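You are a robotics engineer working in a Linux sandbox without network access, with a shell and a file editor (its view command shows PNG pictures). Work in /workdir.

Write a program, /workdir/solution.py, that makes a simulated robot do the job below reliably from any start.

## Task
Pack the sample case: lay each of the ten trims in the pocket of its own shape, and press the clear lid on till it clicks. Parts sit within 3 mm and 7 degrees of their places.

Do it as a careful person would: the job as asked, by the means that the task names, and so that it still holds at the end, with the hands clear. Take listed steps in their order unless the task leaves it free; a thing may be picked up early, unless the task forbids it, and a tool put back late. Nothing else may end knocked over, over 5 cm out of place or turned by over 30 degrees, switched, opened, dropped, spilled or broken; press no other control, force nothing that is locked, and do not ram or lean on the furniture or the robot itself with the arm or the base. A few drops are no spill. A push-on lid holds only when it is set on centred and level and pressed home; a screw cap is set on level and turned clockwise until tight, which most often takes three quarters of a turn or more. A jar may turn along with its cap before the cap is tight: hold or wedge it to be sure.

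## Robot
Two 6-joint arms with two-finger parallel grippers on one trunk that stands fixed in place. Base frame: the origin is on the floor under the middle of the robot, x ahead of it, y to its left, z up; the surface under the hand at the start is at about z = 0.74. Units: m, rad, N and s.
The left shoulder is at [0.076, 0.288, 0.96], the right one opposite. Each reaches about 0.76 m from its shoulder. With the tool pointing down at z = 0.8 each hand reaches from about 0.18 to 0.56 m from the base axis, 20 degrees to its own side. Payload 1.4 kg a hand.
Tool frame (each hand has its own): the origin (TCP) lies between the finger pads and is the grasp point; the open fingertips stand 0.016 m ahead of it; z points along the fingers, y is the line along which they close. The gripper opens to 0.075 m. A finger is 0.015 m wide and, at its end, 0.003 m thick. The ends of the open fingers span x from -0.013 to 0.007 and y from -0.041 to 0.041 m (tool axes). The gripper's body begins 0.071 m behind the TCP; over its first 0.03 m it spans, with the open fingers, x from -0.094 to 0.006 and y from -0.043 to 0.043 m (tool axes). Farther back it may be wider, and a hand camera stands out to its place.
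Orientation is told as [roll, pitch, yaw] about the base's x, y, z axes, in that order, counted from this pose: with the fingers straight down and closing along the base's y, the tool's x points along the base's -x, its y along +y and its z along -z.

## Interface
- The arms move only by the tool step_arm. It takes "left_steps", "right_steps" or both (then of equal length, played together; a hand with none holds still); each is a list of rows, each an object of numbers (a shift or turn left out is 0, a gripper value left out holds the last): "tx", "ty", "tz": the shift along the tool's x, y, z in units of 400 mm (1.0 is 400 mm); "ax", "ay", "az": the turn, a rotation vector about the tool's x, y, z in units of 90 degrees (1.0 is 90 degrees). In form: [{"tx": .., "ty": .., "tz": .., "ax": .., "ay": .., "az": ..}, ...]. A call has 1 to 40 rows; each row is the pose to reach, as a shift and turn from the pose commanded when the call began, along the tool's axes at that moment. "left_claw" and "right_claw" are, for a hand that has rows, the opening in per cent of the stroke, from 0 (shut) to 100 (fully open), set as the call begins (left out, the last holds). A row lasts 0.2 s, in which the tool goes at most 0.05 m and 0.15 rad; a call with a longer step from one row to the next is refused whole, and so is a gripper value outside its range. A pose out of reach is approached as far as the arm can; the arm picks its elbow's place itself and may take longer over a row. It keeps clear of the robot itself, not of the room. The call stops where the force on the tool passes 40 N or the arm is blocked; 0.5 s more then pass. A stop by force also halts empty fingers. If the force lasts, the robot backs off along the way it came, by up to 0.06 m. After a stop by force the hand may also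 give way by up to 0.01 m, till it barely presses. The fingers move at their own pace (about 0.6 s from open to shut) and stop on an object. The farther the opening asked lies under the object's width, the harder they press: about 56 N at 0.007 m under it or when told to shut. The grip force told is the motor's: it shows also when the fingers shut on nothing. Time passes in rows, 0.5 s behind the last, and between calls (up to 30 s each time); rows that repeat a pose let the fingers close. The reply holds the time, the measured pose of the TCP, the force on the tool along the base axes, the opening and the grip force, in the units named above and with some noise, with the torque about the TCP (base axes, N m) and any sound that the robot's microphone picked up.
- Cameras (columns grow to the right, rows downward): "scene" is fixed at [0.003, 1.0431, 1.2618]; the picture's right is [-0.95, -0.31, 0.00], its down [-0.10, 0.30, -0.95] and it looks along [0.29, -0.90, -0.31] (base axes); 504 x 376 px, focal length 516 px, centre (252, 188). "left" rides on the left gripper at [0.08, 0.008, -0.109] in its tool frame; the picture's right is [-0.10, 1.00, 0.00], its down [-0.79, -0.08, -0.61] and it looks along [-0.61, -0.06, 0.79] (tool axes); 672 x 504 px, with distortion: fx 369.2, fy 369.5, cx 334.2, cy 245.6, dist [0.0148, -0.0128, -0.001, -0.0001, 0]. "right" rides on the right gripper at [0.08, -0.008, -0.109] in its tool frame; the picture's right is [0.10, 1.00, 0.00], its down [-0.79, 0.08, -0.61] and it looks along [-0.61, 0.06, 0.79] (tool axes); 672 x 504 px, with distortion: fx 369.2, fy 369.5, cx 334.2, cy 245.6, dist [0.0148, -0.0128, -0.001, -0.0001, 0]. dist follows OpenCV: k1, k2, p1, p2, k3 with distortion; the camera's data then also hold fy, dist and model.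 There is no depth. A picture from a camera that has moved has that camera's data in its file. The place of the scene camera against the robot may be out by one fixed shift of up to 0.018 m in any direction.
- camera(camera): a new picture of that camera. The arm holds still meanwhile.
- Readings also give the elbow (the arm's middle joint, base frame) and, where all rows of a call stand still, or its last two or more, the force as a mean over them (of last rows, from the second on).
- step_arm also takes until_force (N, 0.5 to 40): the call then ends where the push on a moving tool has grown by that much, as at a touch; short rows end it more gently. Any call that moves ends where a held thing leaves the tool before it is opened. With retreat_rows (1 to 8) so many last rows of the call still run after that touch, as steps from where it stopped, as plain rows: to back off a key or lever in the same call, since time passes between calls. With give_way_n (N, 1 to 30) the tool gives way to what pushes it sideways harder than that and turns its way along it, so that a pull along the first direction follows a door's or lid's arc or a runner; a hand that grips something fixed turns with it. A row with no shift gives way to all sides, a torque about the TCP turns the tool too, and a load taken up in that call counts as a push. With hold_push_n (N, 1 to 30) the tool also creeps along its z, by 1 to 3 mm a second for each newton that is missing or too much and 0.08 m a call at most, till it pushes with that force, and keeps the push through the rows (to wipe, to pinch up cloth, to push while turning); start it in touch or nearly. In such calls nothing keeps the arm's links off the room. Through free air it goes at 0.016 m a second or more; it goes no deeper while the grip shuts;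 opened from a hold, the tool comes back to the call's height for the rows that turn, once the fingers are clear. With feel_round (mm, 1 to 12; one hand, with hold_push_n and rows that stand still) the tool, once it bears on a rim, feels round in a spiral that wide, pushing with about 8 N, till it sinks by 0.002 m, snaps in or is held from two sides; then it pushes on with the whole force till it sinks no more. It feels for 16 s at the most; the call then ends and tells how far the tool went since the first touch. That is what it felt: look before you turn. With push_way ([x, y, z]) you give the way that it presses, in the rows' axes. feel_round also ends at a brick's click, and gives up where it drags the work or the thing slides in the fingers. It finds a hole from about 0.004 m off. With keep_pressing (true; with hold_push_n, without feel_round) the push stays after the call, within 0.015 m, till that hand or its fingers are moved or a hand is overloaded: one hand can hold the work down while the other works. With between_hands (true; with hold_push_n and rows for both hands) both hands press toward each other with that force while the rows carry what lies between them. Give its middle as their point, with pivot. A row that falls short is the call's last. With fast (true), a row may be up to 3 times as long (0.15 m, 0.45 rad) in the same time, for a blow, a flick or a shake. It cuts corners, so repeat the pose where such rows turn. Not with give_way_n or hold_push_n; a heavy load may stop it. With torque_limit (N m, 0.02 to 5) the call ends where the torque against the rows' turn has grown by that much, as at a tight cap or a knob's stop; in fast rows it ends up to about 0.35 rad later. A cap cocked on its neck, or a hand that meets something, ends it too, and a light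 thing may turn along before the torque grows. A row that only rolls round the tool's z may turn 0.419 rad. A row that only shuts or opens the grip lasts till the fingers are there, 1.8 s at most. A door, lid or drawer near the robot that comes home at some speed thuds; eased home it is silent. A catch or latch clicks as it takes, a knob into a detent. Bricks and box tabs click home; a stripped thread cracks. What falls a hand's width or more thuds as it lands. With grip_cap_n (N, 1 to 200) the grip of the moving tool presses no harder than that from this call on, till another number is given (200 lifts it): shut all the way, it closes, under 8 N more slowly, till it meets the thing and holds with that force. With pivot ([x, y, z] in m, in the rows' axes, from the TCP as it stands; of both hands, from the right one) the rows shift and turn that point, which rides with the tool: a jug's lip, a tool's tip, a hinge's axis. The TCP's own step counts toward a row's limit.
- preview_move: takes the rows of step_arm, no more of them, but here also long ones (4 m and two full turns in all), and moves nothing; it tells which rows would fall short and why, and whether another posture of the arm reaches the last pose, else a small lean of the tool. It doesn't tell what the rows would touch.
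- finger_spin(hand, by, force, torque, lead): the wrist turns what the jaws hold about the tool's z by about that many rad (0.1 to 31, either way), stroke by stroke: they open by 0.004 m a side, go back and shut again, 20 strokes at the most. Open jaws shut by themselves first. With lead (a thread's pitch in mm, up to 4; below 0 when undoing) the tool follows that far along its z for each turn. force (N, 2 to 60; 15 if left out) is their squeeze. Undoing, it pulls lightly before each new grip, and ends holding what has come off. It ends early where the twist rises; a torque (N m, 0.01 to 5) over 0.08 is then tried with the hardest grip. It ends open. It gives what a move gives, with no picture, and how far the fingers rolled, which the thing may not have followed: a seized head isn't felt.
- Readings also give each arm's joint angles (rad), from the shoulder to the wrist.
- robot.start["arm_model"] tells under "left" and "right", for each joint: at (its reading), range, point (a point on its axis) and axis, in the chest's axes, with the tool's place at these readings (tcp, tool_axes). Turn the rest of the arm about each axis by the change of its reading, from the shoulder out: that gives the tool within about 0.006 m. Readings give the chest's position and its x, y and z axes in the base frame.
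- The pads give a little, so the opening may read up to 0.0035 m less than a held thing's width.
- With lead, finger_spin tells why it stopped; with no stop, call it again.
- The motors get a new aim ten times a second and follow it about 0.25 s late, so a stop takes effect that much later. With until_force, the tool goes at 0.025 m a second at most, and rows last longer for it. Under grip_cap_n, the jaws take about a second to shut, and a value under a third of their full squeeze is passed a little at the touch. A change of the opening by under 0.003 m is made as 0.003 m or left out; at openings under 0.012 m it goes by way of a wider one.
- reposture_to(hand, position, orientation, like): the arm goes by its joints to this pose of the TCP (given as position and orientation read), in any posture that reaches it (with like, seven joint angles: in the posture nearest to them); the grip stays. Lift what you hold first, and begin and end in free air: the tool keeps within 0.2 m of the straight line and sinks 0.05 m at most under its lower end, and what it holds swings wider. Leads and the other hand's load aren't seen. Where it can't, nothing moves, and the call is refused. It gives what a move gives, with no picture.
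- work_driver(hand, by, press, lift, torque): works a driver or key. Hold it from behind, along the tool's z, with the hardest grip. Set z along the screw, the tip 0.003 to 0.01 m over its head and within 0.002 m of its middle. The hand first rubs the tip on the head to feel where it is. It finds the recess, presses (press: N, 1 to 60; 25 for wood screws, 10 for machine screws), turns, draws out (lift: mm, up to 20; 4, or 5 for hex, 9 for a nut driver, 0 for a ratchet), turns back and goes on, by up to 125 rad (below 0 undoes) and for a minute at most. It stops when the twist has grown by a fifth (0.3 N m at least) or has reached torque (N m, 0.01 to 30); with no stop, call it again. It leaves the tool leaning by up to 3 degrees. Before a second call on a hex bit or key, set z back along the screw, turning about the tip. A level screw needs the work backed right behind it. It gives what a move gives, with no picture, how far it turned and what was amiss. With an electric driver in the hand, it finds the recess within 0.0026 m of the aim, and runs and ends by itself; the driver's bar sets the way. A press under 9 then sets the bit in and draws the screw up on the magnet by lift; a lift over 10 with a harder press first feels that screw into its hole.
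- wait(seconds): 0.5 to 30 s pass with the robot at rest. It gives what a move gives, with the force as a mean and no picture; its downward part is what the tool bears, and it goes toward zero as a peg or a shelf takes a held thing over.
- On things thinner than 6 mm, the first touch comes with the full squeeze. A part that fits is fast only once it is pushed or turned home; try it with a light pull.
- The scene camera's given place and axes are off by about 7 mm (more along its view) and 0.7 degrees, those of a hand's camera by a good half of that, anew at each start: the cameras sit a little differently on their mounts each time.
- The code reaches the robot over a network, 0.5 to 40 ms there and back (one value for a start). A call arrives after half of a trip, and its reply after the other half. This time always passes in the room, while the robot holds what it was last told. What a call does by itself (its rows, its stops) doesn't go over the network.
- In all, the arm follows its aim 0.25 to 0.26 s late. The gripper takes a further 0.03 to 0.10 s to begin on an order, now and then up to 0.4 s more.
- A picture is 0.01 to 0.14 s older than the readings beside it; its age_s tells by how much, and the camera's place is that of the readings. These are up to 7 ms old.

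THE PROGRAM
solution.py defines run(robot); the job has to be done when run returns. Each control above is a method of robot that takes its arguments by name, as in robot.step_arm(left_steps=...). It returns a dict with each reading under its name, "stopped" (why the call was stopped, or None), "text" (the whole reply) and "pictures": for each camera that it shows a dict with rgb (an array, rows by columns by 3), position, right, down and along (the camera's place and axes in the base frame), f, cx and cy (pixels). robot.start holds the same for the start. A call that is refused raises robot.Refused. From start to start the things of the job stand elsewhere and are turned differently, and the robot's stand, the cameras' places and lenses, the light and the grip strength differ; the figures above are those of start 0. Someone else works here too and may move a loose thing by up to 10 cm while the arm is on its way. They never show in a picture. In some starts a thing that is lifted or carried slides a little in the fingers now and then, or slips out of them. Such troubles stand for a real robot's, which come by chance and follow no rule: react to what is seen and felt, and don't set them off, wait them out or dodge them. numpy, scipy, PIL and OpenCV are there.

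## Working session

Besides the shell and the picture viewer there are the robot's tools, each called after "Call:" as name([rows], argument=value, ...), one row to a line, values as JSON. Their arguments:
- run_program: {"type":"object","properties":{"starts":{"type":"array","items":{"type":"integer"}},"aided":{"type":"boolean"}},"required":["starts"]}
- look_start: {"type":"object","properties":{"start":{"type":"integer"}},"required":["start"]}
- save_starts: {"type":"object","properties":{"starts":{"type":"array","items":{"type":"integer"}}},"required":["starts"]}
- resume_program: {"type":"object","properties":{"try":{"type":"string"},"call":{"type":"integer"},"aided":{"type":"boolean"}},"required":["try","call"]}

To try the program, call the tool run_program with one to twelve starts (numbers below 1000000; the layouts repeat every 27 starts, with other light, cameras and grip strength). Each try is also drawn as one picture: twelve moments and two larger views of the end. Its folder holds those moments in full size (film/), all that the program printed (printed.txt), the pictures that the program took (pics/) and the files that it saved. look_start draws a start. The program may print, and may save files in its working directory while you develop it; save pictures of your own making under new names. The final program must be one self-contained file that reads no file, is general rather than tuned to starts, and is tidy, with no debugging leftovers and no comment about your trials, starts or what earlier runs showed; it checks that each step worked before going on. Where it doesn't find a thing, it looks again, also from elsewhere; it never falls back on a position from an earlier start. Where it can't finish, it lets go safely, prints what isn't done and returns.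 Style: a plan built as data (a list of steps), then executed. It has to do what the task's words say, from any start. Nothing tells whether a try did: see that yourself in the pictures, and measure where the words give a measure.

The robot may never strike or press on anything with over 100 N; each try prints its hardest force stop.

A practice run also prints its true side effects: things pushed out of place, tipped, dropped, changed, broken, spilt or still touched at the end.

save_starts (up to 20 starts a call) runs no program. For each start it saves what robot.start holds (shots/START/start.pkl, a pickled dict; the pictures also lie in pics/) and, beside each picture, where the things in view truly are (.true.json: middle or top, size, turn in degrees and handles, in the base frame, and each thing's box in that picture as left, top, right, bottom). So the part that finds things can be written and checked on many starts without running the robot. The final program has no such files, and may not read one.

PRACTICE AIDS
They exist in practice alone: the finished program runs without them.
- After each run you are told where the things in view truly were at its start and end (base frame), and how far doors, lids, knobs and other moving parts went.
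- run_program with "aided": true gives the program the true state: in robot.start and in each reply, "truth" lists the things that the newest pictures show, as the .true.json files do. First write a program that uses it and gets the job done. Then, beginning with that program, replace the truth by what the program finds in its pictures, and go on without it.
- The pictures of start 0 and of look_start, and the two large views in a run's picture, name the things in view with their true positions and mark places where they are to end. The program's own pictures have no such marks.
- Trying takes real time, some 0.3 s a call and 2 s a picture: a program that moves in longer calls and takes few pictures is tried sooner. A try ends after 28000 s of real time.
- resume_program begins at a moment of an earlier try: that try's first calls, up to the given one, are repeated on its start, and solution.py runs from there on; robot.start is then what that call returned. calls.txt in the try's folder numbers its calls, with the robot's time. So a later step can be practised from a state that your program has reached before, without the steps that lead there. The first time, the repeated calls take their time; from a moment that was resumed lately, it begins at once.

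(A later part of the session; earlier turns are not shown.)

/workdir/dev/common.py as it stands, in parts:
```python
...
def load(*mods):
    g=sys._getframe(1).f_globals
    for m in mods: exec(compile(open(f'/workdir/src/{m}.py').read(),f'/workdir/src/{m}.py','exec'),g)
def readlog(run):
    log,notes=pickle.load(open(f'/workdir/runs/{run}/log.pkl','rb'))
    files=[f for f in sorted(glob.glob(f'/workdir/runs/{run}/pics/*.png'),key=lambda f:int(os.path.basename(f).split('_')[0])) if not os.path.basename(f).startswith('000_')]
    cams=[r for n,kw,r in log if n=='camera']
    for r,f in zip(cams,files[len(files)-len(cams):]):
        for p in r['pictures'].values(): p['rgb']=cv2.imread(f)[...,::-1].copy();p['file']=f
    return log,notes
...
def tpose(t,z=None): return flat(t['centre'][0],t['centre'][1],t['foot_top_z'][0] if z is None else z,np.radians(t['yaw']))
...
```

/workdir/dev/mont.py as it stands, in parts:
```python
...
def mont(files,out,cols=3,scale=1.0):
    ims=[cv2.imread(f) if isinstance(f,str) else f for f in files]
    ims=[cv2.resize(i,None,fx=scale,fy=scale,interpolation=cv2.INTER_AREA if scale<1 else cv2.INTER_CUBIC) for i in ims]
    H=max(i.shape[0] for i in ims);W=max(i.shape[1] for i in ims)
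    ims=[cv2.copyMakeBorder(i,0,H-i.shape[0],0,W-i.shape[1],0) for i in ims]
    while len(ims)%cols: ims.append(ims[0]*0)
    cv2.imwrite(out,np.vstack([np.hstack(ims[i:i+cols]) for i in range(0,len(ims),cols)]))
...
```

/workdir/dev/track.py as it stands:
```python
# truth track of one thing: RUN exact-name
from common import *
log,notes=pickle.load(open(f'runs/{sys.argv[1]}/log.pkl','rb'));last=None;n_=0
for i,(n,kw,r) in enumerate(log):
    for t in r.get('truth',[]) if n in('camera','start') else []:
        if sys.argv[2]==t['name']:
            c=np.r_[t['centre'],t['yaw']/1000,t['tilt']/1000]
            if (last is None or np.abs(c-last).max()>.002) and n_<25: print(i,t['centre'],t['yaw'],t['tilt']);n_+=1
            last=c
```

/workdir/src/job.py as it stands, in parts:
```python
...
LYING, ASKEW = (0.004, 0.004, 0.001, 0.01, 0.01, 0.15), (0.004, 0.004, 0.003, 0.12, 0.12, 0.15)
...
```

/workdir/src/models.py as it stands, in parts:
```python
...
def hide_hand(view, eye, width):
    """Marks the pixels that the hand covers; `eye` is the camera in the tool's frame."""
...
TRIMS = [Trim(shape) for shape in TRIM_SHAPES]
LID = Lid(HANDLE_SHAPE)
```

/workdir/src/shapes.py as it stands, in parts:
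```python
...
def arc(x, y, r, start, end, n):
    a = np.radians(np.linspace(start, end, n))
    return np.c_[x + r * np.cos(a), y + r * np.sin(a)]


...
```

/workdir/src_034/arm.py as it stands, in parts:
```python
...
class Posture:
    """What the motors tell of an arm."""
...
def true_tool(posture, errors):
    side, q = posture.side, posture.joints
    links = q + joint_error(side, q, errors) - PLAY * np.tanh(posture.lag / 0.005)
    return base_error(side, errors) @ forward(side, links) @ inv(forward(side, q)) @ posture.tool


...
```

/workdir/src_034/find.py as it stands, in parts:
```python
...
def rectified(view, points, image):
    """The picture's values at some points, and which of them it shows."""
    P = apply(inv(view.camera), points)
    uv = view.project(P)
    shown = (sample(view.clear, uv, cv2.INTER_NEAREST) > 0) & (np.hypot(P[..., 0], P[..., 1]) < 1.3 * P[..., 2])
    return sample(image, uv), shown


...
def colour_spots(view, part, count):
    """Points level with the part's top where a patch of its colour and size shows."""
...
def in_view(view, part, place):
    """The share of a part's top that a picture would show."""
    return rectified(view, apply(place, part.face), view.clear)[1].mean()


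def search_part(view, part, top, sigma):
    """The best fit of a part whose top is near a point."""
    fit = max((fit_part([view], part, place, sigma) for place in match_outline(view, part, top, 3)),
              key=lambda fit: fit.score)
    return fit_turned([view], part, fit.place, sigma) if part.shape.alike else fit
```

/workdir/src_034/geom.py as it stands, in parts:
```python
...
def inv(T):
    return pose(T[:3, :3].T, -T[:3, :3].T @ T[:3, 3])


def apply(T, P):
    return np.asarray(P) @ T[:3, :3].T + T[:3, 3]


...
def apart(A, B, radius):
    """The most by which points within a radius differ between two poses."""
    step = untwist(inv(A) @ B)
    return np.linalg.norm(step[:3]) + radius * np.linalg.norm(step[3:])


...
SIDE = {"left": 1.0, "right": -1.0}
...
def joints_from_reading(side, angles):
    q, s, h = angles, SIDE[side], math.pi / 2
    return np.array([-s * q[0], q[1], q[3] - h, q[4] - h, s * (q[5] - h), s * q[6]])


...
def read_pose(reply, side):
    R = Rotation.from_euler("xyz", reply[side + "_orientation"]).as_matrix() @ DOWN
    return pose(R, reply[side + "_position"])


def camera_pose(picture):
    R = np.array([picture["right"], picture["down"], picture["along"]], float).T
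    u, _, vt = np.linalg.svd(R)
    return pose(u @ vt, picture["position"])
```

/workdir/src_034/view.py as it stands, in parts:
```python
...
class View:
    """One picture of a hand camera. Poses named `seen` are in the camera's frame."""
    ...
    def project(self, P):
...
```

Call:
run_program(starts=[87,104,88,94,82,85,90,92,93], aided=true)

```text
start 87: the program ran to its end; ended at 837 s after 603 calls; force stops 0; side effects: none; picture: runs/035_start87/film.png
truly, at the start (base frame, m): sample case middle [0.256, 0.121, 0.75], turned 91.0 degrees; strap buckle middle [0.459, 0.314, 0.746], turned 2.0 degrees; round ring middle [0.337, -0.059, 0.745], turned -79.0 degrees; wedge cord lock middle [0.502, -0.169, 0.746], turned 24.0 degrees; strap slider middle [0.342, 0.294, 0.745], turned -117.0 degrees; triangle ring middle [0.267, -0.073, 0.745], turned -77.0 degrees; oval cord lock middle [0.395, 0.285, 0.746], turned -168.0 degrees; strap hook middle [0.47, -0.077, 0.745], turned 44.0 degrees; half-round ring middle [0.618, -0.006, 0.745], turned -31.0 degrees; ladder lock middle [0.621, -0.112, 0.745], turned -149.0 degrees; bell cord end middle [0.386, 0.2, 0.747], turned -18.0 degrees; sample case lid middle [0.494, 0.114, 0.764], turned -90.0 degrees; drum hood middle [0.285, -0.237, 0.75], turned -90.0 degrees; baffle ring middle [0.38, -0.26, 0.749], turned -90.0 degrees; blue toggle button middle [0.324, 0.401, 0.759], turned -90.0 degrees; red toggle button middle [0.276, 0.401, 0.759], turned -90.0 degrees
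truly, at the end (base frame, m): sample case middle [0.256, 0.122, 0.75], turned 91.0 degrees; strap buckle middle [0.226, 0.02, 0.762], turned 91.0 degrees; round ring middle [0.225, 0.07, 0.761], turned -153.0 degrees; wedge cord lock middle [0.224, 0.122, 0.762], turned 91.0 degrees; strap slider middle [0.224, 0.172, 0.761], turned -89.0 degrees; triangle ring middle [0.22, 0.221, 0.761], turned 91.0 degrees; oval cord lock middle [0.289, 0.023, 0.762], turned 91.0 degrees; strap hook middle [0.288, 0.072, 0.761], turned 91.0 degrees; half-round ring middle [0.287, 0.121, 0.761], turned 91.0 degrees; ladder lock middle [0.285, 0.173, 0.761], turned 91.0 degrees; bell cord end middle [0.285, 0.222, 0.763], turned 92.0 degrees; sample case lid middle [0.256, 0.122, 0.776], turned -89.0 degrees; green toggle button middle [0.276, 0.449, 0.759], turned -90.0 degrees; yellow toggle button middle [0.324, 0.449, 0.759], turned -90.0 degrees; red toggle button middle [0.276, 0.401, 0.759], turned -90.0 degrees; blue toggle button middle [0.324, 0.401, 0.759], turned -90.0 degrees
the case is packed and closed

start 104: the program ran to its end; ended at 984 s after 674 calls; force stops 0; side effects: none; picture: runs/035_start104/film.png
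truly, at the start (base frame, m): sample case middle [0.424, 0.083, 0.75], turned -88.0 degrees; strap buckle middle [0.49, 0.338, 0.746], turned -92.0 degrees; round ring middle [0.529, -0.102, 0.745], turned -150.0 degrees; wedge cord lock middle [0.412, -0.112, 0.746], turned 8.0 degrees; strap slider middle [0.572, 0.321, 0.745], turned -162.0 degrees; triangle ring middle [0.328, -0.106, 0.745], turned -166.0 degrees; oval cord lock middle [0.507, 0.253, 0.746], turned -175.0 degrees; strap hook middle [0.707, -0.167, 0.745], turned -44.0 degrees; half-round ring middle [0.559, 0.152, 0.745], turned 9.0 degrees; ladder lock middle [0.548, -0.012, 0.745], turned -65.0 degrees; bell cord end middle [0.373, 0.311, 0.747], turned -104.0 degrees; sample case lid middle [0.678, 0.096, 0.764], turned 85.0 degrees; red toggle button middle [0.376, 0.401, 0.759], turned -90.0 degrees; drum hood middle [0.385, -0.237, 0.75], turned -90.0 degrees; blue toggle button middle [0.424, 0.401, 0.759], turned -90.0 degrees; button holder middle [0.4, 0.425, 0.745], turned -90.0 degrees
truly, at the end (base frame, m): sample case middle [0.424, 0.083, 0.75], turned -88.0 degrees; strap buckle middle [0.453, 0.184, 0.762], turned -88.0 degrees; round ring middle [0.454, 0.133, 0.761], turned -44.0 degrees; wedge cord lock middle [0.454, 0.085, 0.762], turned -88.0 degrees; strap slider middle [0.457, 0.035, 0.761], turned 92.0 degrees; triangle ring middle [0.459, -0.016, 0.761], turned -89.0 degrees; oval cord lock middle [0.39, 0.184, 0.762], turned 92.0 degrees; strap hook middle [0.389, 0.133, 0.761], turned -88.0 degrees; half-round ring middle [0.394, 0.083, 0.761], turned -87.0 degrees; ladder lock middle [0.394, 0.032, 0.761], turned -88.0 degrees; bell cord end middle [0.396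, -0.018, 0.763], turned -89.0 degrees; sample case lid middle [0.424, 0.083, 0.776], turned 92.0 degrees; green toggle button middle [0.376, 0.449, 0.759], turned -90.0 degrees; small thumb nut middle [0.358, -0.465, 0.747], turned -90.0 degrees; red toggle button middle [0.376, 0.401, 0.759], turned -90.0 degrees; rotor middle [0.358, -0.401, 0.747], turned -70.0 degrees
lay the triangle ring in its pocket: the triangle ring is not where it was
press the lid on: the lid is not where it was
press the lid on: the lid has moved
the case is packed and closed

start 88: the program ran to its end; ended at 923 s after 633 calls; force stops 0; side effects: none; picture: runs/035_start88/film.png
truly, at the start (base frame, m): sample case middle [0.406, -0.023, 0.75], turned -84.0 degrees; strap buckle middle [0.575, 0.179, 0.746], turned 69.0 degrees; round ring middle [0.7, -0.26, 0.745], turned -73.0 degrees; wedge cord lock middle [0.54, -0.247, 0.746], turned 63.0 degrees; strap slider middle [0.659, -0.192, 0.745], turned 86.0 degrees; triangle ring middle [0.359, -0.202, 0.745], turned -79.0 degrees; oval cord lock middle [0.591, 0.267, 0.746], turned 93.0 degrees; strap hook middle [0.551, -0.095, 0.745], turned 80.0 degrees; half-round ring middle [0.557, 0.043, 0.745], turned 2.0 degrees; ladder lock middle [0.437, -0.216, 0.745], turned -11.0 degrees; bell cord end middle [0.407, 0.217, 0.747], turned -33.0 degrees; sample case lid middle [0.749, 0.087, 0.764], turned -96.0 degrees; drum hood middle [0.385, -0.337, 0.75], turned -90.0 degrees; red toggle button middle [0.376, 0.301, 0.759], turned -90.0 degrees; blue toggle button middle [0.424, 0.301, 0.759], turned -90.0 degrees; baffle ring middle [0.48, -0.36, 0.749], turned -90.0 degrees
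truly, at the end (base frame, m): sample case middle [0.407, -0.024, 0.75], turned -84.0 degrees; strap buckle middle [0.426, 0.079, 0.762], turned -84.0 degrees; round ring middle [0.432, 0.029, 0.761], turned -61.0 degrees; wedge cord lock middle [0.437, -0.021, 0.762], turned -84.0 degrees; strap slider middle [0.442, -0.069, 0.761], turned 96.0 degrees; triangle ring middle [0.448, -0.12, 0.761], turned -84.0 degrees; oval cord lock middle [0.364, 0.072, 0.762], turned 96.0 degrees; strap hook middle [0.368, 0.023, 0.761], turned -84.0 degrees; half-round ring middle [0.375, -0.028, 0.761], turned -84.0 degrees; ladder lock middle [0.381, -0.076, 0.761], turned -84.0 degrees; bell cord end middle [0.385, -0.128, 0.763], turned -82.0 degrees; sample case lid middle [0.407, -0.024, 0.776], turned -84.0 degrees; rotor middle [0.358, -0.501, 0.747], turned -70.0 degrees; small thumb nut middle [0.358, -0.565, 0.747], turned -90.0 degrees; floor disc middle [0.352, -0.423, 0.745], turned -90.0 degrees; drum hood middle [0.385, -0.337, 0.75], turned -90.0 degrees
lay the strap slider in its pocket: the strap slider is not where it was
the case is packed and closed

start 94: the program ran to its end; ended at 1032 s after 733 calls; force stops 0; side effects: none; picture: runs/035_start94/film.png
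truly, at the start (base frame, m): sample case middle [0.363, -0.091, 0.75], turned -93.0 degrees; strap buckle middle [0.479, 0.181, 0.746], turned -107.0 degrees; round ring middle [0.58, -0.282, 0.745], turned -74.0 degrees; wedge cord lock middle [0.263, -0.302, 0.746], turned 134.0 degrees; strap slider middle [0.436, -0.264, 0.745], turned -169.0 degrees; triangle ring middle [0.466, -0.317, 0.745], turned 152.0 degrees; oval cord lock middle [0.606, 0.194, 0.746], turned -95.0 degrees; strap hook middle [0.702, -0.203, 0.745], turned -56.0 degrees; half-round ring middle [0.503, -0.076, 0.745], turned 12.0 degrees; ladder lock middle [0.591, -0.212, 0.745], turned -49.0 degrees; bell cord end middle [0.321, 0.14, 0.747], turned -6.0 degrees; sample case lid middle [0.668, -0.004, 0.764], turned 98.0 degrees; drum hood middle [0.335, -0.387, 0.75], turned -90.0 degrees; red toggle button middle [0.326, 0.251, 0.759], turned -90.0 degrees; baffle ring middle [0.43, -0.41, 0.749], turned -90.0 degrees; blue toggle button middle [0.374, 0.251, 0.759], turned -90.0 degrees
truly, at the end (base frame, m): sample case middle [0.363, -0.091, 0.75], turned -93.0 degrees; strap buckle middle [0.398, 0.008, 0.762], turned -91.0 degrees; round ring middle [0.395, -0.042, 0.761], turned 163.0 degrees; wedge cord lock middle [0.393, -0.092, 0.762], turned -94.0 degrees; strap slider middle [0.391, -0.142, 0.761], turned -93.0 degrees; triangle ring middle [0.39, -0.192, 0.761], turned -93.0 degrees; oval cord lock middle [0.336, 0.009, 0.762], turned -93.0 degrees; strap hook middle [0.334, -0.039, 0.761], turned -93.0 degrees; half-round ring middle [0.331, -0.091, 0.761], turned -92.0 degrees; ladder lock middle [0.33, -0.141, 0.761], turned -93.0 degrees; bell cord end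 middle [0.327, -0.19, 0.763], turned -92.0 degrees; sample case lid middle [0.363, -0.091, 0.776], turned -93.0 degrees; floor disc middle [0.302, -0.473, 0.745], turned -90.0 degrees; rotor middle [0.308, -0.551, 0.747], turned -70.0 degrees; small thumb nut middle [0.308, -0.615, 0.747], turned -90.0 degrees; drum hood middle [0.335, -0.387, 0.75], turned -90.0 degrees
lay the bell cord end in its pocket: the bell cord end is not where it was
the case is packed and closed

start 82: the program ran to its end; ended at 873 s after 601 calls; force stops 0; side effects: none; picture: runs/035_start82/film.png
truly, at the start (base frame, m): sample case middle [0.377, 0.015, 0.75], turned -91.0 degrees; strap buckle middle [0.504, 0.153, 0.746], turned -158.0 degrees; round ring middle [0.321, -0.2, 0.745], turned -160.0 degrees; wedge cord lock middle [0.466, -0.182, 0.746], turned 111.0 degrees; strap slider middle [0.488, -0.002, 0.745], turned -109.0 degrees; triangle ring middle [0.251, -0.181, 0.745], turned 138.0 degrees; oval cord lock middle [0.245, 0.142, 0.746], turned 122.0 degrees; strap hook middle [0.514, -0.102, 0.745], turned -114.0 degrees; half-round ring middle [0.644, 0.193, 0.745], turned -92.0 degrees; ladder lock middle [0.683, -0.275, 0.745], turned -7.0 degrees; bell cord end middle [0.569, 0.261, 0.747], turned -81.0 degrees; sample case lid middle [0.706, -0.069, 0.764], turned 62.0 degrees; drum hood middle [0.335, -0.337, 0.75], turned -90.0 degrees; toggle spring middle [0.33, 0.436, 0.753], turned -90.0 degrees; toggle spring middle [0.33, 0.472, 0.753], turned -90.0 degrees; green toggle button middle [0.326, 0.349, 0.759], turned -90.0 degrees
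truly, at the end (base frame, m): sample case middle [0.376, 0.015, 0.75], turned -91.0 degrees; strap buckle middle [0.41, 0.113, 0.762], turned -91.0 degrees; round ring middle [0.407, 0.064, 0.761], turned 50.0 degrees; wedge cord lock middle [0.409, 0.014, 0.762], turned -92.0 degrees; strap slider middle [0.405, -0.036, 0.761], turned -91.0 degrees; triangle ring middle [0.407, -0.086, 0.761], turned -91.0 degrees; oval cord lock middle [0.348, 0.116, 0.762], turned 89.0 degrees; strap hook middle [0.347, 0.065, 0.761], turned -91.0 degrees; half-round ring middle [0.346, 0.017, 0.761], turned -91.0 degrees; ladder lock middle [0.346, -0.034, 0.761], turned -91.0 degrees; bell cord end middle [0.344, -0.084, 0.763], turned -91.0 degrees; sample case lid middle [0.376, 0.015, 0.776], turned 89.0 degrees; toggle spring middle [0.33, 0.508, 0.753], turned -90.0 degrees; toggle spring middle [0.33, 0.544, 0.753], turned -90.0 degrees; toggle spring middle [0.33, 0.472, 0.753], turned -90.0 degrees; toggle spring middle [0.33, 0.436, 0.753], turned -90.0 degrees
the case is packed and closed

start 85: the program ran to its end; ended at 921 s after 651 calls; force stops 0; side effects: none; picture: runs/035_start85/film.png
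truly, at the start (base frame, m): sample case middle [0.356, 0.076, 0.75], turned -76.0 degrees; strap buckle middle [0.324, 0.28, 0.746], turned -158.0 degrees; round ring middle [0.36, -0.168, 0.745], turned -90.0 degrees; wedge cord lock middle [0.67, 0.014, 0.746], turned 155.0 degrees; strap slider middle [0.519, 0.148, 0.745], turned -73.0 degrees; triangle ring middle [0.457, -0.117, 0.745], turned 91.0 degrees; oval cord lock middle [0.26, 0.311, 0.746], turned 102.0 degrees; strap hook middle [0.31, -0.167, 0.745], turned -179.0 degrees; half-round ring middle [0.578, 0.222, 0.745], turned 172.0 degrees; ladder lock middle [0.631, -0.198, 0.745], turned 79.0 degrees; bell cord end middle [0.571, 0.128, 0.747], turned -115.0 degrees; sample case lid middle [0.559, -0.031, 0.764], turned -90.0 degrees; drum hood middle [0.335, -0.287, 0.75], turned -90.0 degrees; red toggle button middle [0.326, 0.351, 0.759], turned -90.0 degrees; blue toggle button middle [0.374, 0.351, 0.759], turned -90.0 degrees; baffle ring middle [0.43, -0.31, 0.749], turned -90.0 degrees
truly, at the end (base frame, m): sample case middle [0.356, 0.076, 0.75], turned -76.0 degrees; strap buckle middle [0.361, 0.181, 0.762], turned -76.0 degrees; round ring middle [0.373, 0.131, 0.761], turned 112.0 degrees; wedge cord lock middle [0.386, 0.083, 0.762], turned -76.0 degrees; strap slider middle [0.398, 0.035, 0.761], turned -76.0 degrees; triangle ring middle [0.411, -0.012, 0.761], turned -76.0 degrees; oval cord lock middle [0.301, 0.166, 0.762], turned 104.0 degrees; strap hook middle [0.312, 0.118, 0.761], turned -77.0 degrees; half-round ring middle [0.325, 0.069, 0.761], turned -76.0 degrees; ladder lock middle [0.339, 0.021, 0.761], turned -76.0 degrees; bell cord end middle [0.35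, -0.028, 0.763], turned -75.0 degrees; sample case lid middle [0.356, 0.076, 0.776], turned -76.0 degrees; green toggle button middle [0.326, 0.399, 0.759], turned -90.0 degrees; spring holder middle [0.33, 0.54, 0.744], turned -90.0 degrees; yellow toggle button middle [0.374, 0.399, 0.759], turned -90.0 degrees; red toggle button middle [0.326, 0.351, 0.759], turned -90.0 degrees
lay the half-round ring in its pocket: the lid is not where it was
the case is packed and closed

start 90: the program ran to its end; ended at 1330 s after 932 calls; force stops 0; side effects: none; picture: runs/035_start90/film.png
truly, at the start (base frame, m): sample case middle [0.343, 0.08, 0.75], turned -88.0 degrees; strap buckle middle [0.531, 0.288, 0.746], turned 78.0 degrees; round ring middle [0.211, 0.043, 0.745], turned -51.0 degrees; wedge cord lock middle [0.518, -0.153, 0.746], turned 15.0 degrees; strap slider middle [0.664, 0.18, 0.745], turned -52.0 degrees; triangle ring middle [0.308, -0.156, 0.745], turned 167.0 degrees; oval cord lock middle [0.274, 0.254, 0.746], turned 17.0 degrees; strap hook middle [0.665, 0.101, 0.745], turned 136.0 degrees; half-round ring middle [0.393, 0.365, 0.745], turned -80.0 degrees; ladder lock middle [0.637, -0.13, 0.745], turned 151.0 degrees; bell cord end middle [0.34, 0.298, 0.747], turned -104.0 degrees; sample case lid middle [0.502, 0.09, 0.764], turned -90.0 degrees; green toggle button middle [0.276, 0.449, 0.759], turned -90.0 degrees; yellow toggle button middle [0.324, 0.449, 0.759], turned -90.0 degrees; red toggle button middle [0.276, 0.401, 0.759], turned -90.0 degrees; toggle spring middle [0.28, 0.536, 0.753], turned -90.0 degrees
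truly, at the end (base frame, m): sample case middle [0.344, 0.08, 0.75], turned -89.0 degrees; strap buckle middle [0.371, 0.181, 0.762], turned -89.0 degrees; round ring middle [0.374, 0.131, 0.761], turned -95.0 degrees; wedge cord lock middle [0.375, 0.081, 0.762], turned -89.0 degrees; strap slider middle [0.375, 0.031, 0.761], turned -89.0 degrees; triangle ring middle [0.378, -0.019, 0.761], turned -89.0 degrees; oval cord lock middle [0.31, 0.178, 0.762], turned -88.0 degrees; strap hook middle [0.31, 0.129, 0.761], turned -88.0 degrees; half-round ring middle [0.312, 0.078, 0.761], turned -88.0 degrees; ladder lock middle [0.637, -0.13, 0.745], turned 151.0 degrees; bell cord end middle [0.315, -0.02, 0.763], turned -91.0 degrees; sample case lid middle [0.502, 0.09, 0.764], turned -90.0 degrees; green toggle button middle [0.276, 0.449, 0.759], turned -90.0 degrees; yellow toggle button middle [0.324, 0.449, 0.759], turned -90.0 degrees; red toggle button middle [0.276, 0.401, 0.759], turned -90.0 degrees; small thumb nut middle [0.258, -0.465, 0.747], turned -90.0 degrees
lay the ladder lock in its pocket: the ladder lock was not found
press the lid on: not every trim is in its pocket
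lay the ladder lock in its pocket: the ladder lock was not found
press the lid on: not every trim is in its pocket
lay the ladder lock in its pocket: the ladder lock was not found
press the lid on: not every trim is in its pocket
lay the ladder lock in its pocket: the ladder lock was not found
press the lid on: not every trim is in its pocket
not done: ladder lock, lid

start 92: the program ran to its end; ended at 1094 s after 729 calls; force stops 0; side effects: none; picture: runs/035_start92/film.png
truly, at the start (base frame, m): sample case middle [0.419, -0.008, 0.75], turned -89.0 degrees; strap buckle middle [0.554, 0.209, 0.746], turned 141.0 degrees; round ring middle [0.547, -0.255, 0.745], turned -117.0 degrees; wedge cord lock middle [0.42, -0.185, 0.746], turned -156.0 degrees; strap slider middle [0.709, 0.067, 0.745], turned 95.0 degrees; triangle ring middle [0.358, -0.2, 0.745], turned -74.0 degrees; oval cord lock middle [0.512, 0.327, 0.746], turned 109.0 degrees; strap hook middle [0.61, -0.21, 0.745], turned 152.0 degrees; half-round ring middle [0.346, 0.21, 0.745], turned -86.0 degrees; ladder lock middle [0.732, -0.222, 0.745], turned -24.0 degrees; bell cord end middle [0.754, 0.084, 0.747], turned 64.0 degrees; sample case lid middle [0.588, -0.014, 0.764], turned -87.0 degrees; red toggle button middle [0.376, 0.301, 0.759], turned -90.0 degrees; blue toggle button middle [0.424, 0.301, 0.759], turned -90.0 degrees; button holder middle [0.4, 0.325, 0.745], turned -90.0 degrees; green toggle button middle [0.376, 0.349, 0.759], turned -90.0 degrees
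truly, at the end (base frame, m): sample case middle [0.419, -0.008, 0.75], turned -89.0 degrees; strap buckle middle [0.447, 0.092, 0.762], turned -89.0 degrees; round ring middle [0.45, 0.043, 0.761], turned 71.0 degrees; wedge cord lock middle [0.45, -0.009, 0.762], turned -90.0 degrees; strap slider middle [0.45, -0.059, 0.761], turned 91.0 degrees; triangle ring middle [0.453, -0.108, 0.761], turned -89.0 degrees; oval cord lock middle [0.387, 0.093, 0.762], turned 91.0 degrees; strap hook middle [0.386, 0.043, 0.761], turned -89.0 degrees; half-round ring middle [0.389, -0.008, 0.761], turned -89.0 degrees; ladder lock middle [0.389, -0.06, 0.761], turned -88.0 degrees; bell cord end middle [0.822, 0.082, 0.747], turned 80.0 degrees; sample case lid middle [0.588, -0.014, 0.764], turned -87.0 degrees; rotor middle [0.358, -0.501, 0.747], turned -70.0 degrees; small thumb nut middle [0.358, -0.565, 0.747], turned -90.0 degrees; floor disc middle [0.352, -0.423, 0.745], turned -90.0 degrees; spring holder middle [0.38, 0.49, 0.744], turned -90.0 degrees
lay the strap slider in its pocket: the bell cord end is not where it was
lay the bell cord end in its pocket: the bell cord end cannot be reached
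press the lid on: not every trim is in its pocket
lay the bell cord end in its pocket: the bell cord end cannot be reached
press the lid on: not every trim is in its pocket
lay the bell cord end in its pocket: the bell cord end cannot be reached
press the lid on: not every trim is in its pocket
lay the bell cord end in its pocket: the bell cord end cannot be reached
press the lid on: not every trim is in its pocket
not done: bell cord end, lid

start 93: the program ran to its end; ended at 714 s after 506 calls; force stops 0; side effects: none; picture: runs/035_start93/film.png
truly, at the start (base frame, m): sample case middle [0.33, 0.09, 0.75], turned -90.0 degrees; strap buckle middle [0.352, 0.283, 0.746], turned 134.0 degrees; round ring middle [0.443, -0.146, 0.745], turned -153.0 degrees; wedge cord lock middle [0.205, 0.028, 0.746], turned -57.0 degrees; strap slider middle [0.435, -0.04, 0.745], turned 7.0 degrees; triangle ring middle [0.347, -0.085, 0.745], turned 79.0 degrees; oval cord lock middle [0.217, 0.092, 0.746], turned 31.0 degrees; strap hook middle [0.536, -0.007, 0.745], turned 171.0 degrees; half-round ring middle [0.454, 0.248, 0.745], turned -22.0 degrees; ladder lock middle [0.672, -0.044, 0.745], turned -19.0 degrees; bell cord end middle [0.442, 0.412, 0.747], turned 71.0 degrees; sample case lid middle [0.556, 0.132, 0.764], turned -5.0 degrees; drum hood middle [0.285, -0.237, 0.75], turned -90.0 degrees; blue toggle button middle [0.324, 0.401, 0.759], turned -90.0 degrees; red toggle button middle [0.276, 0.401, 0.759], turned -90.0 degrees; baffle ring middle [0.38, -0.26, 0.749], turned -90.0 degrees
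truly, at the end (base frame, m): sample case middle [0.33, 0.088, 0.75], turned -90.0 degrees; strap buckle middle [0.359, 0.188, 0.762], turned -90.0 degrees; round ring middle [0.36, 0.138, 0.761], turned 50.0 degrees; wedge cord lock middle [0.36, 0.088, 0.762], turned -92.0 degrees; strap slider middle [0.36, 0.039, 0.761], turned 91.0 degrees; triangle ring middle [0.361, -0.012, 0.761], turned -90.0 degrees; oval cord lock middle [0.298, 0.189, 0.762], turned 89.0 degrees; strap hook middle [0.297, 0.139, 0.761], turned -90.0 degrees; half-round ring middle [0.298, 0.088, 0.761], turned -89.0 degrees; ladder lock middle [0.3, 0.04, 0.761], turned -90.0 degrees; bell cord end middle [0.299, -0.011, 0.763], turned -90.0 degrees; sample case lid middle [0.33, 0.088, 0.776], turned -90.0 degrees; green toggle button middle [0.276, 0.449, 0.759], turned -90.0 degrees; yellow toggle button middle [0.324, 0.449, 0.759], turned -90.0 degrees; red toggle button middle [0.276, 0.401, 0.759], turned -90.0 degrees; small thumb nut middle [0.258, -0.465, 0.747], turned -90.0 degrees
lay the wedge cord lock in its pocket: the wedge cord lock is not where it was
the case is packed and closed
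```

```bash
cd /workdir; grep -nE "found|FAILED|calibrated" runs/035_start90/dbg.txt | cut -c1-140 | head -24; echo; grep -nE "MOVE|SETBACK|FAILED|dragged|found (bell|strap sl)" runs/035_start92/dbg.txt | tail -24 | cut -c1-150; PYTHONPATH=$PYTHONPATH:dev python dev/track.py 035_start92 "bell cord end" | tail -8; PYTHONPATH=$PYTHONPATH:dev python dev/moved.py $(ls runs | grep -E "^035_start") | cut -c1-140
```

```text
4:117s c91 p26 calibrated 15 46 1 [10 3 8 -28 -23 16 1 1 9 -3 2 3 4 -16] [-5 -3 -10 -35 0 47 1 1 9 -11 4 0 -6 -10]
5:117s c91 p26 found oval cord lock 0.9087 [0.2759 0.2541 0.7399] 17 0.0008
6:117s c91 p26 found half-round ring 0.9049 [0.395 0.366 0.7401] -80 0.0016
7:117s c91 p26 found round ring 0.9048 [0.2111 0.0434 0.7398] 1 0.0003
8:117s c91 p26 found triangle ring 0.8915 [0.3078 -0.1556 0.7399] 167 0.0022
9:117s c91 p26 found wedge cord lock 0.8856 [0.5161 -0.1558 0.7397] 15 0.0022
10:117s c91 p26 found lid 0.8834 [0.5019 0.0921 0.7398] 90 0.004
11:117s c91 p26 found strap hook 0.8815 [0.6667 0.0997 0.7402] 136 0.0024
12:117s c91 p26 found strap slider 0.8408 [0.6666 0.18 0.7401] 127 0.0027
13:117s c91 p26 found bell cord end 0.838 [0.3415 0.2978 0.74] -105 0.0003
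14:117s c91 p26 found strap buckle 0.6151 [0.5322 0.2915 0.74] 78 0.0027
16:243s c169 p45 FAILED lay the ladder lock in its pocket the ladder lock was not found
258:831s c583 p127 FAILED press the lid on not every trim is in its pocket
261:941s c666 p146 FAILED lay the ladder lock in its pocket the ladder lock was not found
281:1002s c702 p154 FAILED press the lid on not every trim is in its pocket
284:1115s c789 p173 FAILED lay the ladder lock in its pocket the ladder lock was not found
301:1163s c816 p178 FAILED press the lid on not every trim is in its pocket
304:1272s c901 p197 FAILED lay the ladder lock in its pocket the ladder lock was not found
321:1321s c928 p202 FAILED press the lid on not every trim is in its pocket

200:610s c416 p87   dragged [-0.0088 0.0145 0.0003] [-0.007 0.0188 0]
201:610s c416 p87 MOVE strap slider left 46 drag 3.0866
205:620s c422 p89 SETBACK the bell cord end is not where it was
206:620s c422 p89 FAILED lay the strap slider in its pocket the bell cord end is not where it was
209:667s c456 p97 found bell cord end 0.7884 [0.8212 0.0822 0.7401] 80 0.0005
210:667s c456 p97 MOVE strap slider left 46 drag 3.0678
215:692s c473 p100 found strap slider 0.8112 [0.685 0.0894 0.74] 90 0.0006
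216:692s c473 p100   dragged [-0.0149 0.009 0.0004] [-0.0151 0.0146 0]
217:692s c473 p100 MOVE strap slider left 40 drag 3.0433
222:714s c490 p103 found strap slider 0.7985 [0.6751 0.1045 0.74] 89 0.0014
223:714s c490 p103   dragged [-0.0099 0.0154 0.0003] [-0.0075 0.0192 0]
224:714s c490 p103 MOVE strap slider left 41 0 firm relay 5.1529
235:753s c518 p107 MOVE strap slider right 0 90 firm direct 0.0009
253:796s c549 p113 FAILED lay the bell cord end in its pocket the bell cord end cannot be reached
271:846s c577 p119 FAILED press the lid on not every trim is in its pocket
273:887s c606 p127 found bell cord end 0.757 [0.8225 0.083 0.7402] 82 0.0006
274:887s c606 p127 FAILED lay the bell cord end in its pocket the bell cord end cannot be reached
291:926s c627 p133 FAILED press the lid on not every trim is in its pocket
293:968s c656 p141 found bell cord end 0.6902 [0.8215 0.0822 0.7402] 79 0.001
294:968s c656 p141 FAILED lay the bell cord end in its pocket the bell cord end cannot be reached
311:1007s c677 p147 FAILED press the lid on not every trim is in its pocket
313:1048s c706 p155 found bell cord end 0.7286 [0.8207 0.0807 0.7402] 81 0.0006
314:1048s c706 p155 FAILED lay the bell cord end in its pocket the bell cord end cannot be reached
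331:1087s c727 p161 FAILED press the lid on not every trim is in its pocket
0 [0.754, 0.084, 0.747] 64.0 0
422 [0.822, 0.082, 0.747] 80.0 0
035_start104 triangle ring calls 125 128 [ 38. -74.   0.] yaw 6.0 r 0.331 0.329 [ 0.366 -0.18 ]
035_start85 sample case lid calls 307 310 [-22. -20.   0.] yaw 0.0 r 0.567 0.538 [ 0.537 -0.051]
035_start88 strap slider calls 449 452 [-18. -79.   0.] yaw 0.0 r 0.609 0.582 [ 0.641 -0.271]
035_start92 bell cord end calls 419 422 [68. -2.  0.] yaw 16.0 r 0.727 0.793 [0.822 0.082]
035_start93 wedge cord lock calls 150 153 [  6. -60.   0.] yaw 18.0 r 0.308 0.308 [ 0.211 -0.032]
035_start94 bell cord end calls 153 156 [-53.  54.   0.] yaw -17.0 r 0.306 0.233 [0.268 0.194]
```

```bash
cd /workdir; cat dev/pics.py dev/t14.py; sed -n 1,60p src/view.py
```

```text
# usage: pics.py run idx,idx.. [cols scale [x0 y0 x1 y1]]   (idx = picture count as printed by dbg)
from common import *
run=sys.argv[1]
files=[f for f in sorted(glob.glob(f'/workdir/runs/{run}/pics/*.png'),key=lambda f:int(os.path.basename(f).split('_')[0])) if not os.path.basename(f).startswith('000_')]
ims=[]
for i in sys.argv[2].split(','):
    im=cv2.imread(files[int(i)-1])
    if len(sys.argv)>5: x0,y0,x1,y1=map(int,sys.argv[5:9]);im=im[y0:y1,x0:x1].copy()
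    cv2.putText(im,i,(2,12),0,.45,(255,255,255));ims.append(im)
mont(ims,'/workdir/out/m.png',int(sys.argv[3]) if len(sys.argv)>3 else 3,float(sys.argv[4]) if len(sys.argv)>4 else .75)
from common import *
src=open('/workdir/solution.py').read().split('# ---- development only')[0]
src=src.replace("        self.relief = np.minimum(self.relief, tops)","        self.relief0=self.relief.copy();self.solid=solid\n        self.relief = np.minimum(self.relief, tops)")
exec(compile(src,'sol','exec'))
def dbg(*a):pass
def keep(*a,**k):pass
r=Replay('031_start42',100);r.log=r.log[:110]
j=Job(r)
try:j.survey()
except Done:pass
b=j.bench;st=np.cumprod(b.solid,0);up=np.minimum(b.relief0,np.array(b.LEVELS+(0.3,))[st.sum(0)]).astype(np.float32)
pickle.dump((b.relief,up),open('out/rel42.pkl','wb'))
ims=[cv2.applyColorMap((np.clip(x/.2,0,1)*255).astype(np.uint8),cv2.COLORMAP_JET)[::-1] for x in (b.relief,up)]
for im in ims:
    u,v=b.cells(np.array([.716,.391]));im2=np.ascontiguousarray(im);cv2.circle(im2,(int(u),im.shape[0]-1-int(v)),5,(255,255,255),-1);im[:]=im2
cv2.imwrite('out/m.png',np.hstack(ims))
part=TRIMS[-1];b.packed={p:p.seats[0] for p in TRIMS if p is not part};b.loose={LID:b.loose[LID],part:b.loose[part]}
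for rel in (b.relief,up):
    b.relief=rel;m=Planner(b,j.arms.values(),part).next_move(b.loose[part]);print(m and (m.hold.arm.side,m.hold.lean,m.cost,m.hold.grip is None))

# ------------------------------------------------------------------ pictures

TINT_AXES = np.array([[1 / 3, 1, 0], [1 / 3, -1, -1], [1 / 3, 0, 1]], np.float32)


@functools.lru_cache(4)
def layers(pixels, shape):
    """A picture's colours, brightness and tint. They take much memory, so only the last few are kept."""
    rgb = np.frombuffer(pixels, np.uint8).reshape(*shape, 3).astype(np.float32)
    return rgb, rgb.mean(2), np.log(cv2.GaussianBlur(rgb, (0, 0), 0.7) + 4) @ TINT_AXES


class View:
    """One picture of a hand camera. Poses named `seen` are in the camera's frame."""
    rgb, grey, tint = (property(lambda self, i=i: layers(self.pixels, self.clear.shape)[i]) for i in range(3))

    def __init__(self, picture):
        rgb = np.asarray(picture["rgb"], np.uint8)
        self.pixels = rgb.tobytes()
        self.focal = np.array([picture["f"], picture.get("fy", picture["f"])])
        self.centre = np.array([picture["cx"], picture["cy"]])
        self.dist = np.array(picture.get("dist", np.zeros(5)), float)
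        self.clear = np.ones(rgb.shape[:2], np.uint8)

    def project(self, P):
        xy = np.clip(P[..., :2] / np.maximum(P[..., 2:], 1e-3), -1.6, 1.6)
        x, y = xy[..., 0], xy[..., 1]
        k1, k2, p1, p2, k3 = self.dist
        r = x * x + y * y
        gain = 1 + r * (k1 + r * (k2 + r * k3))
        bent = np.stack([x * gain + 2 * p1 * x * y + p2 * (r + 2 * x * x),
                         y * gain + p1 * (r + 2 * y * y) + 2 * p2 * x * y], -1)
        return np.where(P[..., 2:] > 0.01, bent * self.focal + self.centre, -1000.0)

    def rays(self, uv):
        K = np.array([[self.focal[0], 0, self.centre[0]], [0, self.focal[1], self.centre[1]], [0, 0, 1]])
        xy = cv2.undistortPoints(np.asarray(uv, float).reshape(-1, 1, 2), K, self.dist)[:, 0]
        return np.c_[xy, np.ones(len(xy))]

    def onto(self, uv, seen, height=0.0):
        """Where the rays of these pixels meet the plane z = height of a frame."""
        eye = inv(seen)
        d = self.rays(uv) @ eye[:3, :3].T
        return eye[:3, 3] + d * ((height - eye[2, 3]) / np.minimum(d[:, 2], -1e-3))[:, None]

    def fill(self, mask, P, value, grow=0):
        """Paints a polygon, given in the camera's frame, into a mask."""
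        if np.all(P[:, 2] > 0.011):
            polygon = [np.round(self.project(P) * 16).astype(np.int32)]
            cv2.fillPoly(mask, polygon, value, shift=4)
            if grow:
                cv2.polylines(mask, polygon, True, value, 2 * grow, shift=4)

    def fill_hull(self, mask, P, value, grow=0):
        P = P[P[:, 2] > 0.011]
        if len(P) > 2:
            order = cv2.convexHull(self.project(P).astype(np.float32), returnPoints=False)[:, 0]
            self.fill(mask, P[order], value, grow)
```

```bash
cd /workdir; cat > dev/survrep.py <<'E'
# replays the survey of a run with the present source; gives job, views
from common import *
src=''.join(open(f'/workdir/src/{m}.py').read() for m in 'geom shapes view models find arm calib bench plan motion job'.split())
exec(compile(src,'sol','exec'))
def dbg(*a):pass
def keep(*a,**k):pass
def surveyed(run):
    f=f'/workdir/out/sv_{run}.pkl'
    if not os.path.exists(f):
        log,notes=readlog(run);N=[n for n in notes if n[0]=='bench'][-1];A=N[3]['arms'];views=[]
        mounts={s:inv(read_pose(log[0][2],s))@camera_pose(log[0][2]['pictures'][s]) for s in SIDE};last=log[0][2]
        for i,(n,kw,r) in enumerate(log[:N[1]+1]):
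            if 'left_joint angles' in r: last=r
            if n=='camera':
                s=kw['camera'];p=r['pictures'][s];q=joints_from_reading(s,last[s+'_joint angles'])
                views.append((p,true_tool(Posture(s,q,q*0,camera_pose(p)@inv(mounts[s])),A[s][0])@A[s][1],A[s][1],A[s][2],last[s+'_width']))
        T={}
        for n,kw,r in log[:N[1]+1]:
            for t in r.get('truth',[]):T[t['name']]=t
        pickle.dump((views,N[3]['case'],N[3]['loose'],T),open(f,'wb'))
    V,case,loose,T=pickle.load(open(f,'rb'));views=[]
    for p,cam,eye,white,width in V:
        v=View(p);v.camera,v.white,v.width=cam,white,width;hide_hand(v,eye,width);views.append(v)
    return views,case,loose,T
E
cat > dev/miss.py <<'E'
from survrep import *
run,name=sys.argv[1:3];part=[p for p in TRIMS+[LID] if p.name.startswith(name)][0]
views,case,loose,T=surveyed(run);t=tpose(T[part.name]);ims=[]
for i,v in enumerate(views):
    if in_view(v,part,t)<.9: continue
    tint,sh=rectified(v,apply(t,part.face),v.tint);m=np.median(tint[sh]-v.white,0);top=apply(t,(0,0,part.height))
    spots=colour_spots(v,part,12);rank=[k for k,s in enumerate(spots) if np.linalg.norm(s-top)<.02]
    f=search_part(v,part,top,LYING)
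    ring=apply(t,np.c_[arc(0,0,.04,0,350,36),np.zeros(36)]);w,ws=rectified(v,ring,v.tint)
    print(i,'d %.2f'%np.linalg.norm(top-v.camera[:3,3]),'tint',m,'table',np.median(w[ws]-v.white,0),'rank',rank,'share %.2f score %.2f cover %.2f off %.4f'%(f.share,f.score,f.cover,apart(f.place,t,.02)),'white',v.white)
    u=v.project(apply(inv(v.camera),top)).astype(int);im=cv2.copyMakeBorder(v.rgb.astype(np.uint8)[...,::-1].copy(),60,60,60,60,0)[u[1]:u[1]+120,u[0]:u[0]+120];ims.append(im)
print(part.shape.tint);mont(ims,'out/m.png',5,1.7)
E
PYTHONPATH=$PYTHONPATH:dev python dev/miss.py 035_start90 ladder
```

```text
4 d 0.42 tint [-0.33   0.091 -0.013] table [-0.431  0.306 -0.363] rank [2] share 0.94 score 0.27 cover 1.00 off 0.0030 white [ 5.548  0.001 -0.012]
5 d 0.46 tint [-0.149  0.061  0.008] table [-0.367  0.307 -0.359] rank [7] share 0.95 score 0.26 cover 1.00 off 0.0015 white [ 5.548  0.001 -0.012]
10 d 0.46 tint [-0.175  0.038  0.026] table [-0.356  0.277 -0.319] rank [0] share 1.00 score 0.50 cover 1.00 off 0.0023 white [ 5.553  0.    -0.005]
11 d 0.42 tint [-0.164  0.037  0.026] table [-0.344  0.282 -0.335] rank [2] share 1.00 score 0.49 cover 1.00 off 0.0013 white [ 5.553  0.    -0.005]
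12 d 0.36 tint [-0.194  0.039  0.025] table [-0.387  0.281 -0.331] rank [5] share 1.00 score 0.50 cover 1.00 off 0.0026 white [ 5.553  0.    -0.005]
13 d 0.41 tint [-0.208  0.039  0.023] table [-0.41   0.282 -0.332] rank [3] share 0.50 score 0.15 cover 1.00 off 0.0362 white [ 5.553  0.    -0.005]
14 d 0.49 tint [-0.215  0.043  0.025] table [-0.352  0.281 -0.332] rank [3] share 1.00 score 0.46 cover 0.93 off 0.0027 white [ 5.553  0.    -0.005]
23 d 0.59 tint [-0.277  0.074 -0.001] table [-0.371  0.299 -0.346] rank [] share 0.93 score 0.20 cover 1.00 off 0.0041 white [ 5.548  0.001 -0.012]
24 d 0.52 tint [-0.318  0.098 -0.021] table [-0.399  0.306 -0.356] rank [] share 0.98 score 0.26 cover 1.00 off 0.0039 white [ 5.548  0.001 -0.012]
25 d 0.57 tint [-0.538  0.079  0.003] table [-0.338  0.296 -0.341] rank [] share 0.98 score 0.22 cover 1.00 off 0.0104 white [ 5.548  0.001 -0.012]
(-0.15, -0.04, 0.12)
```

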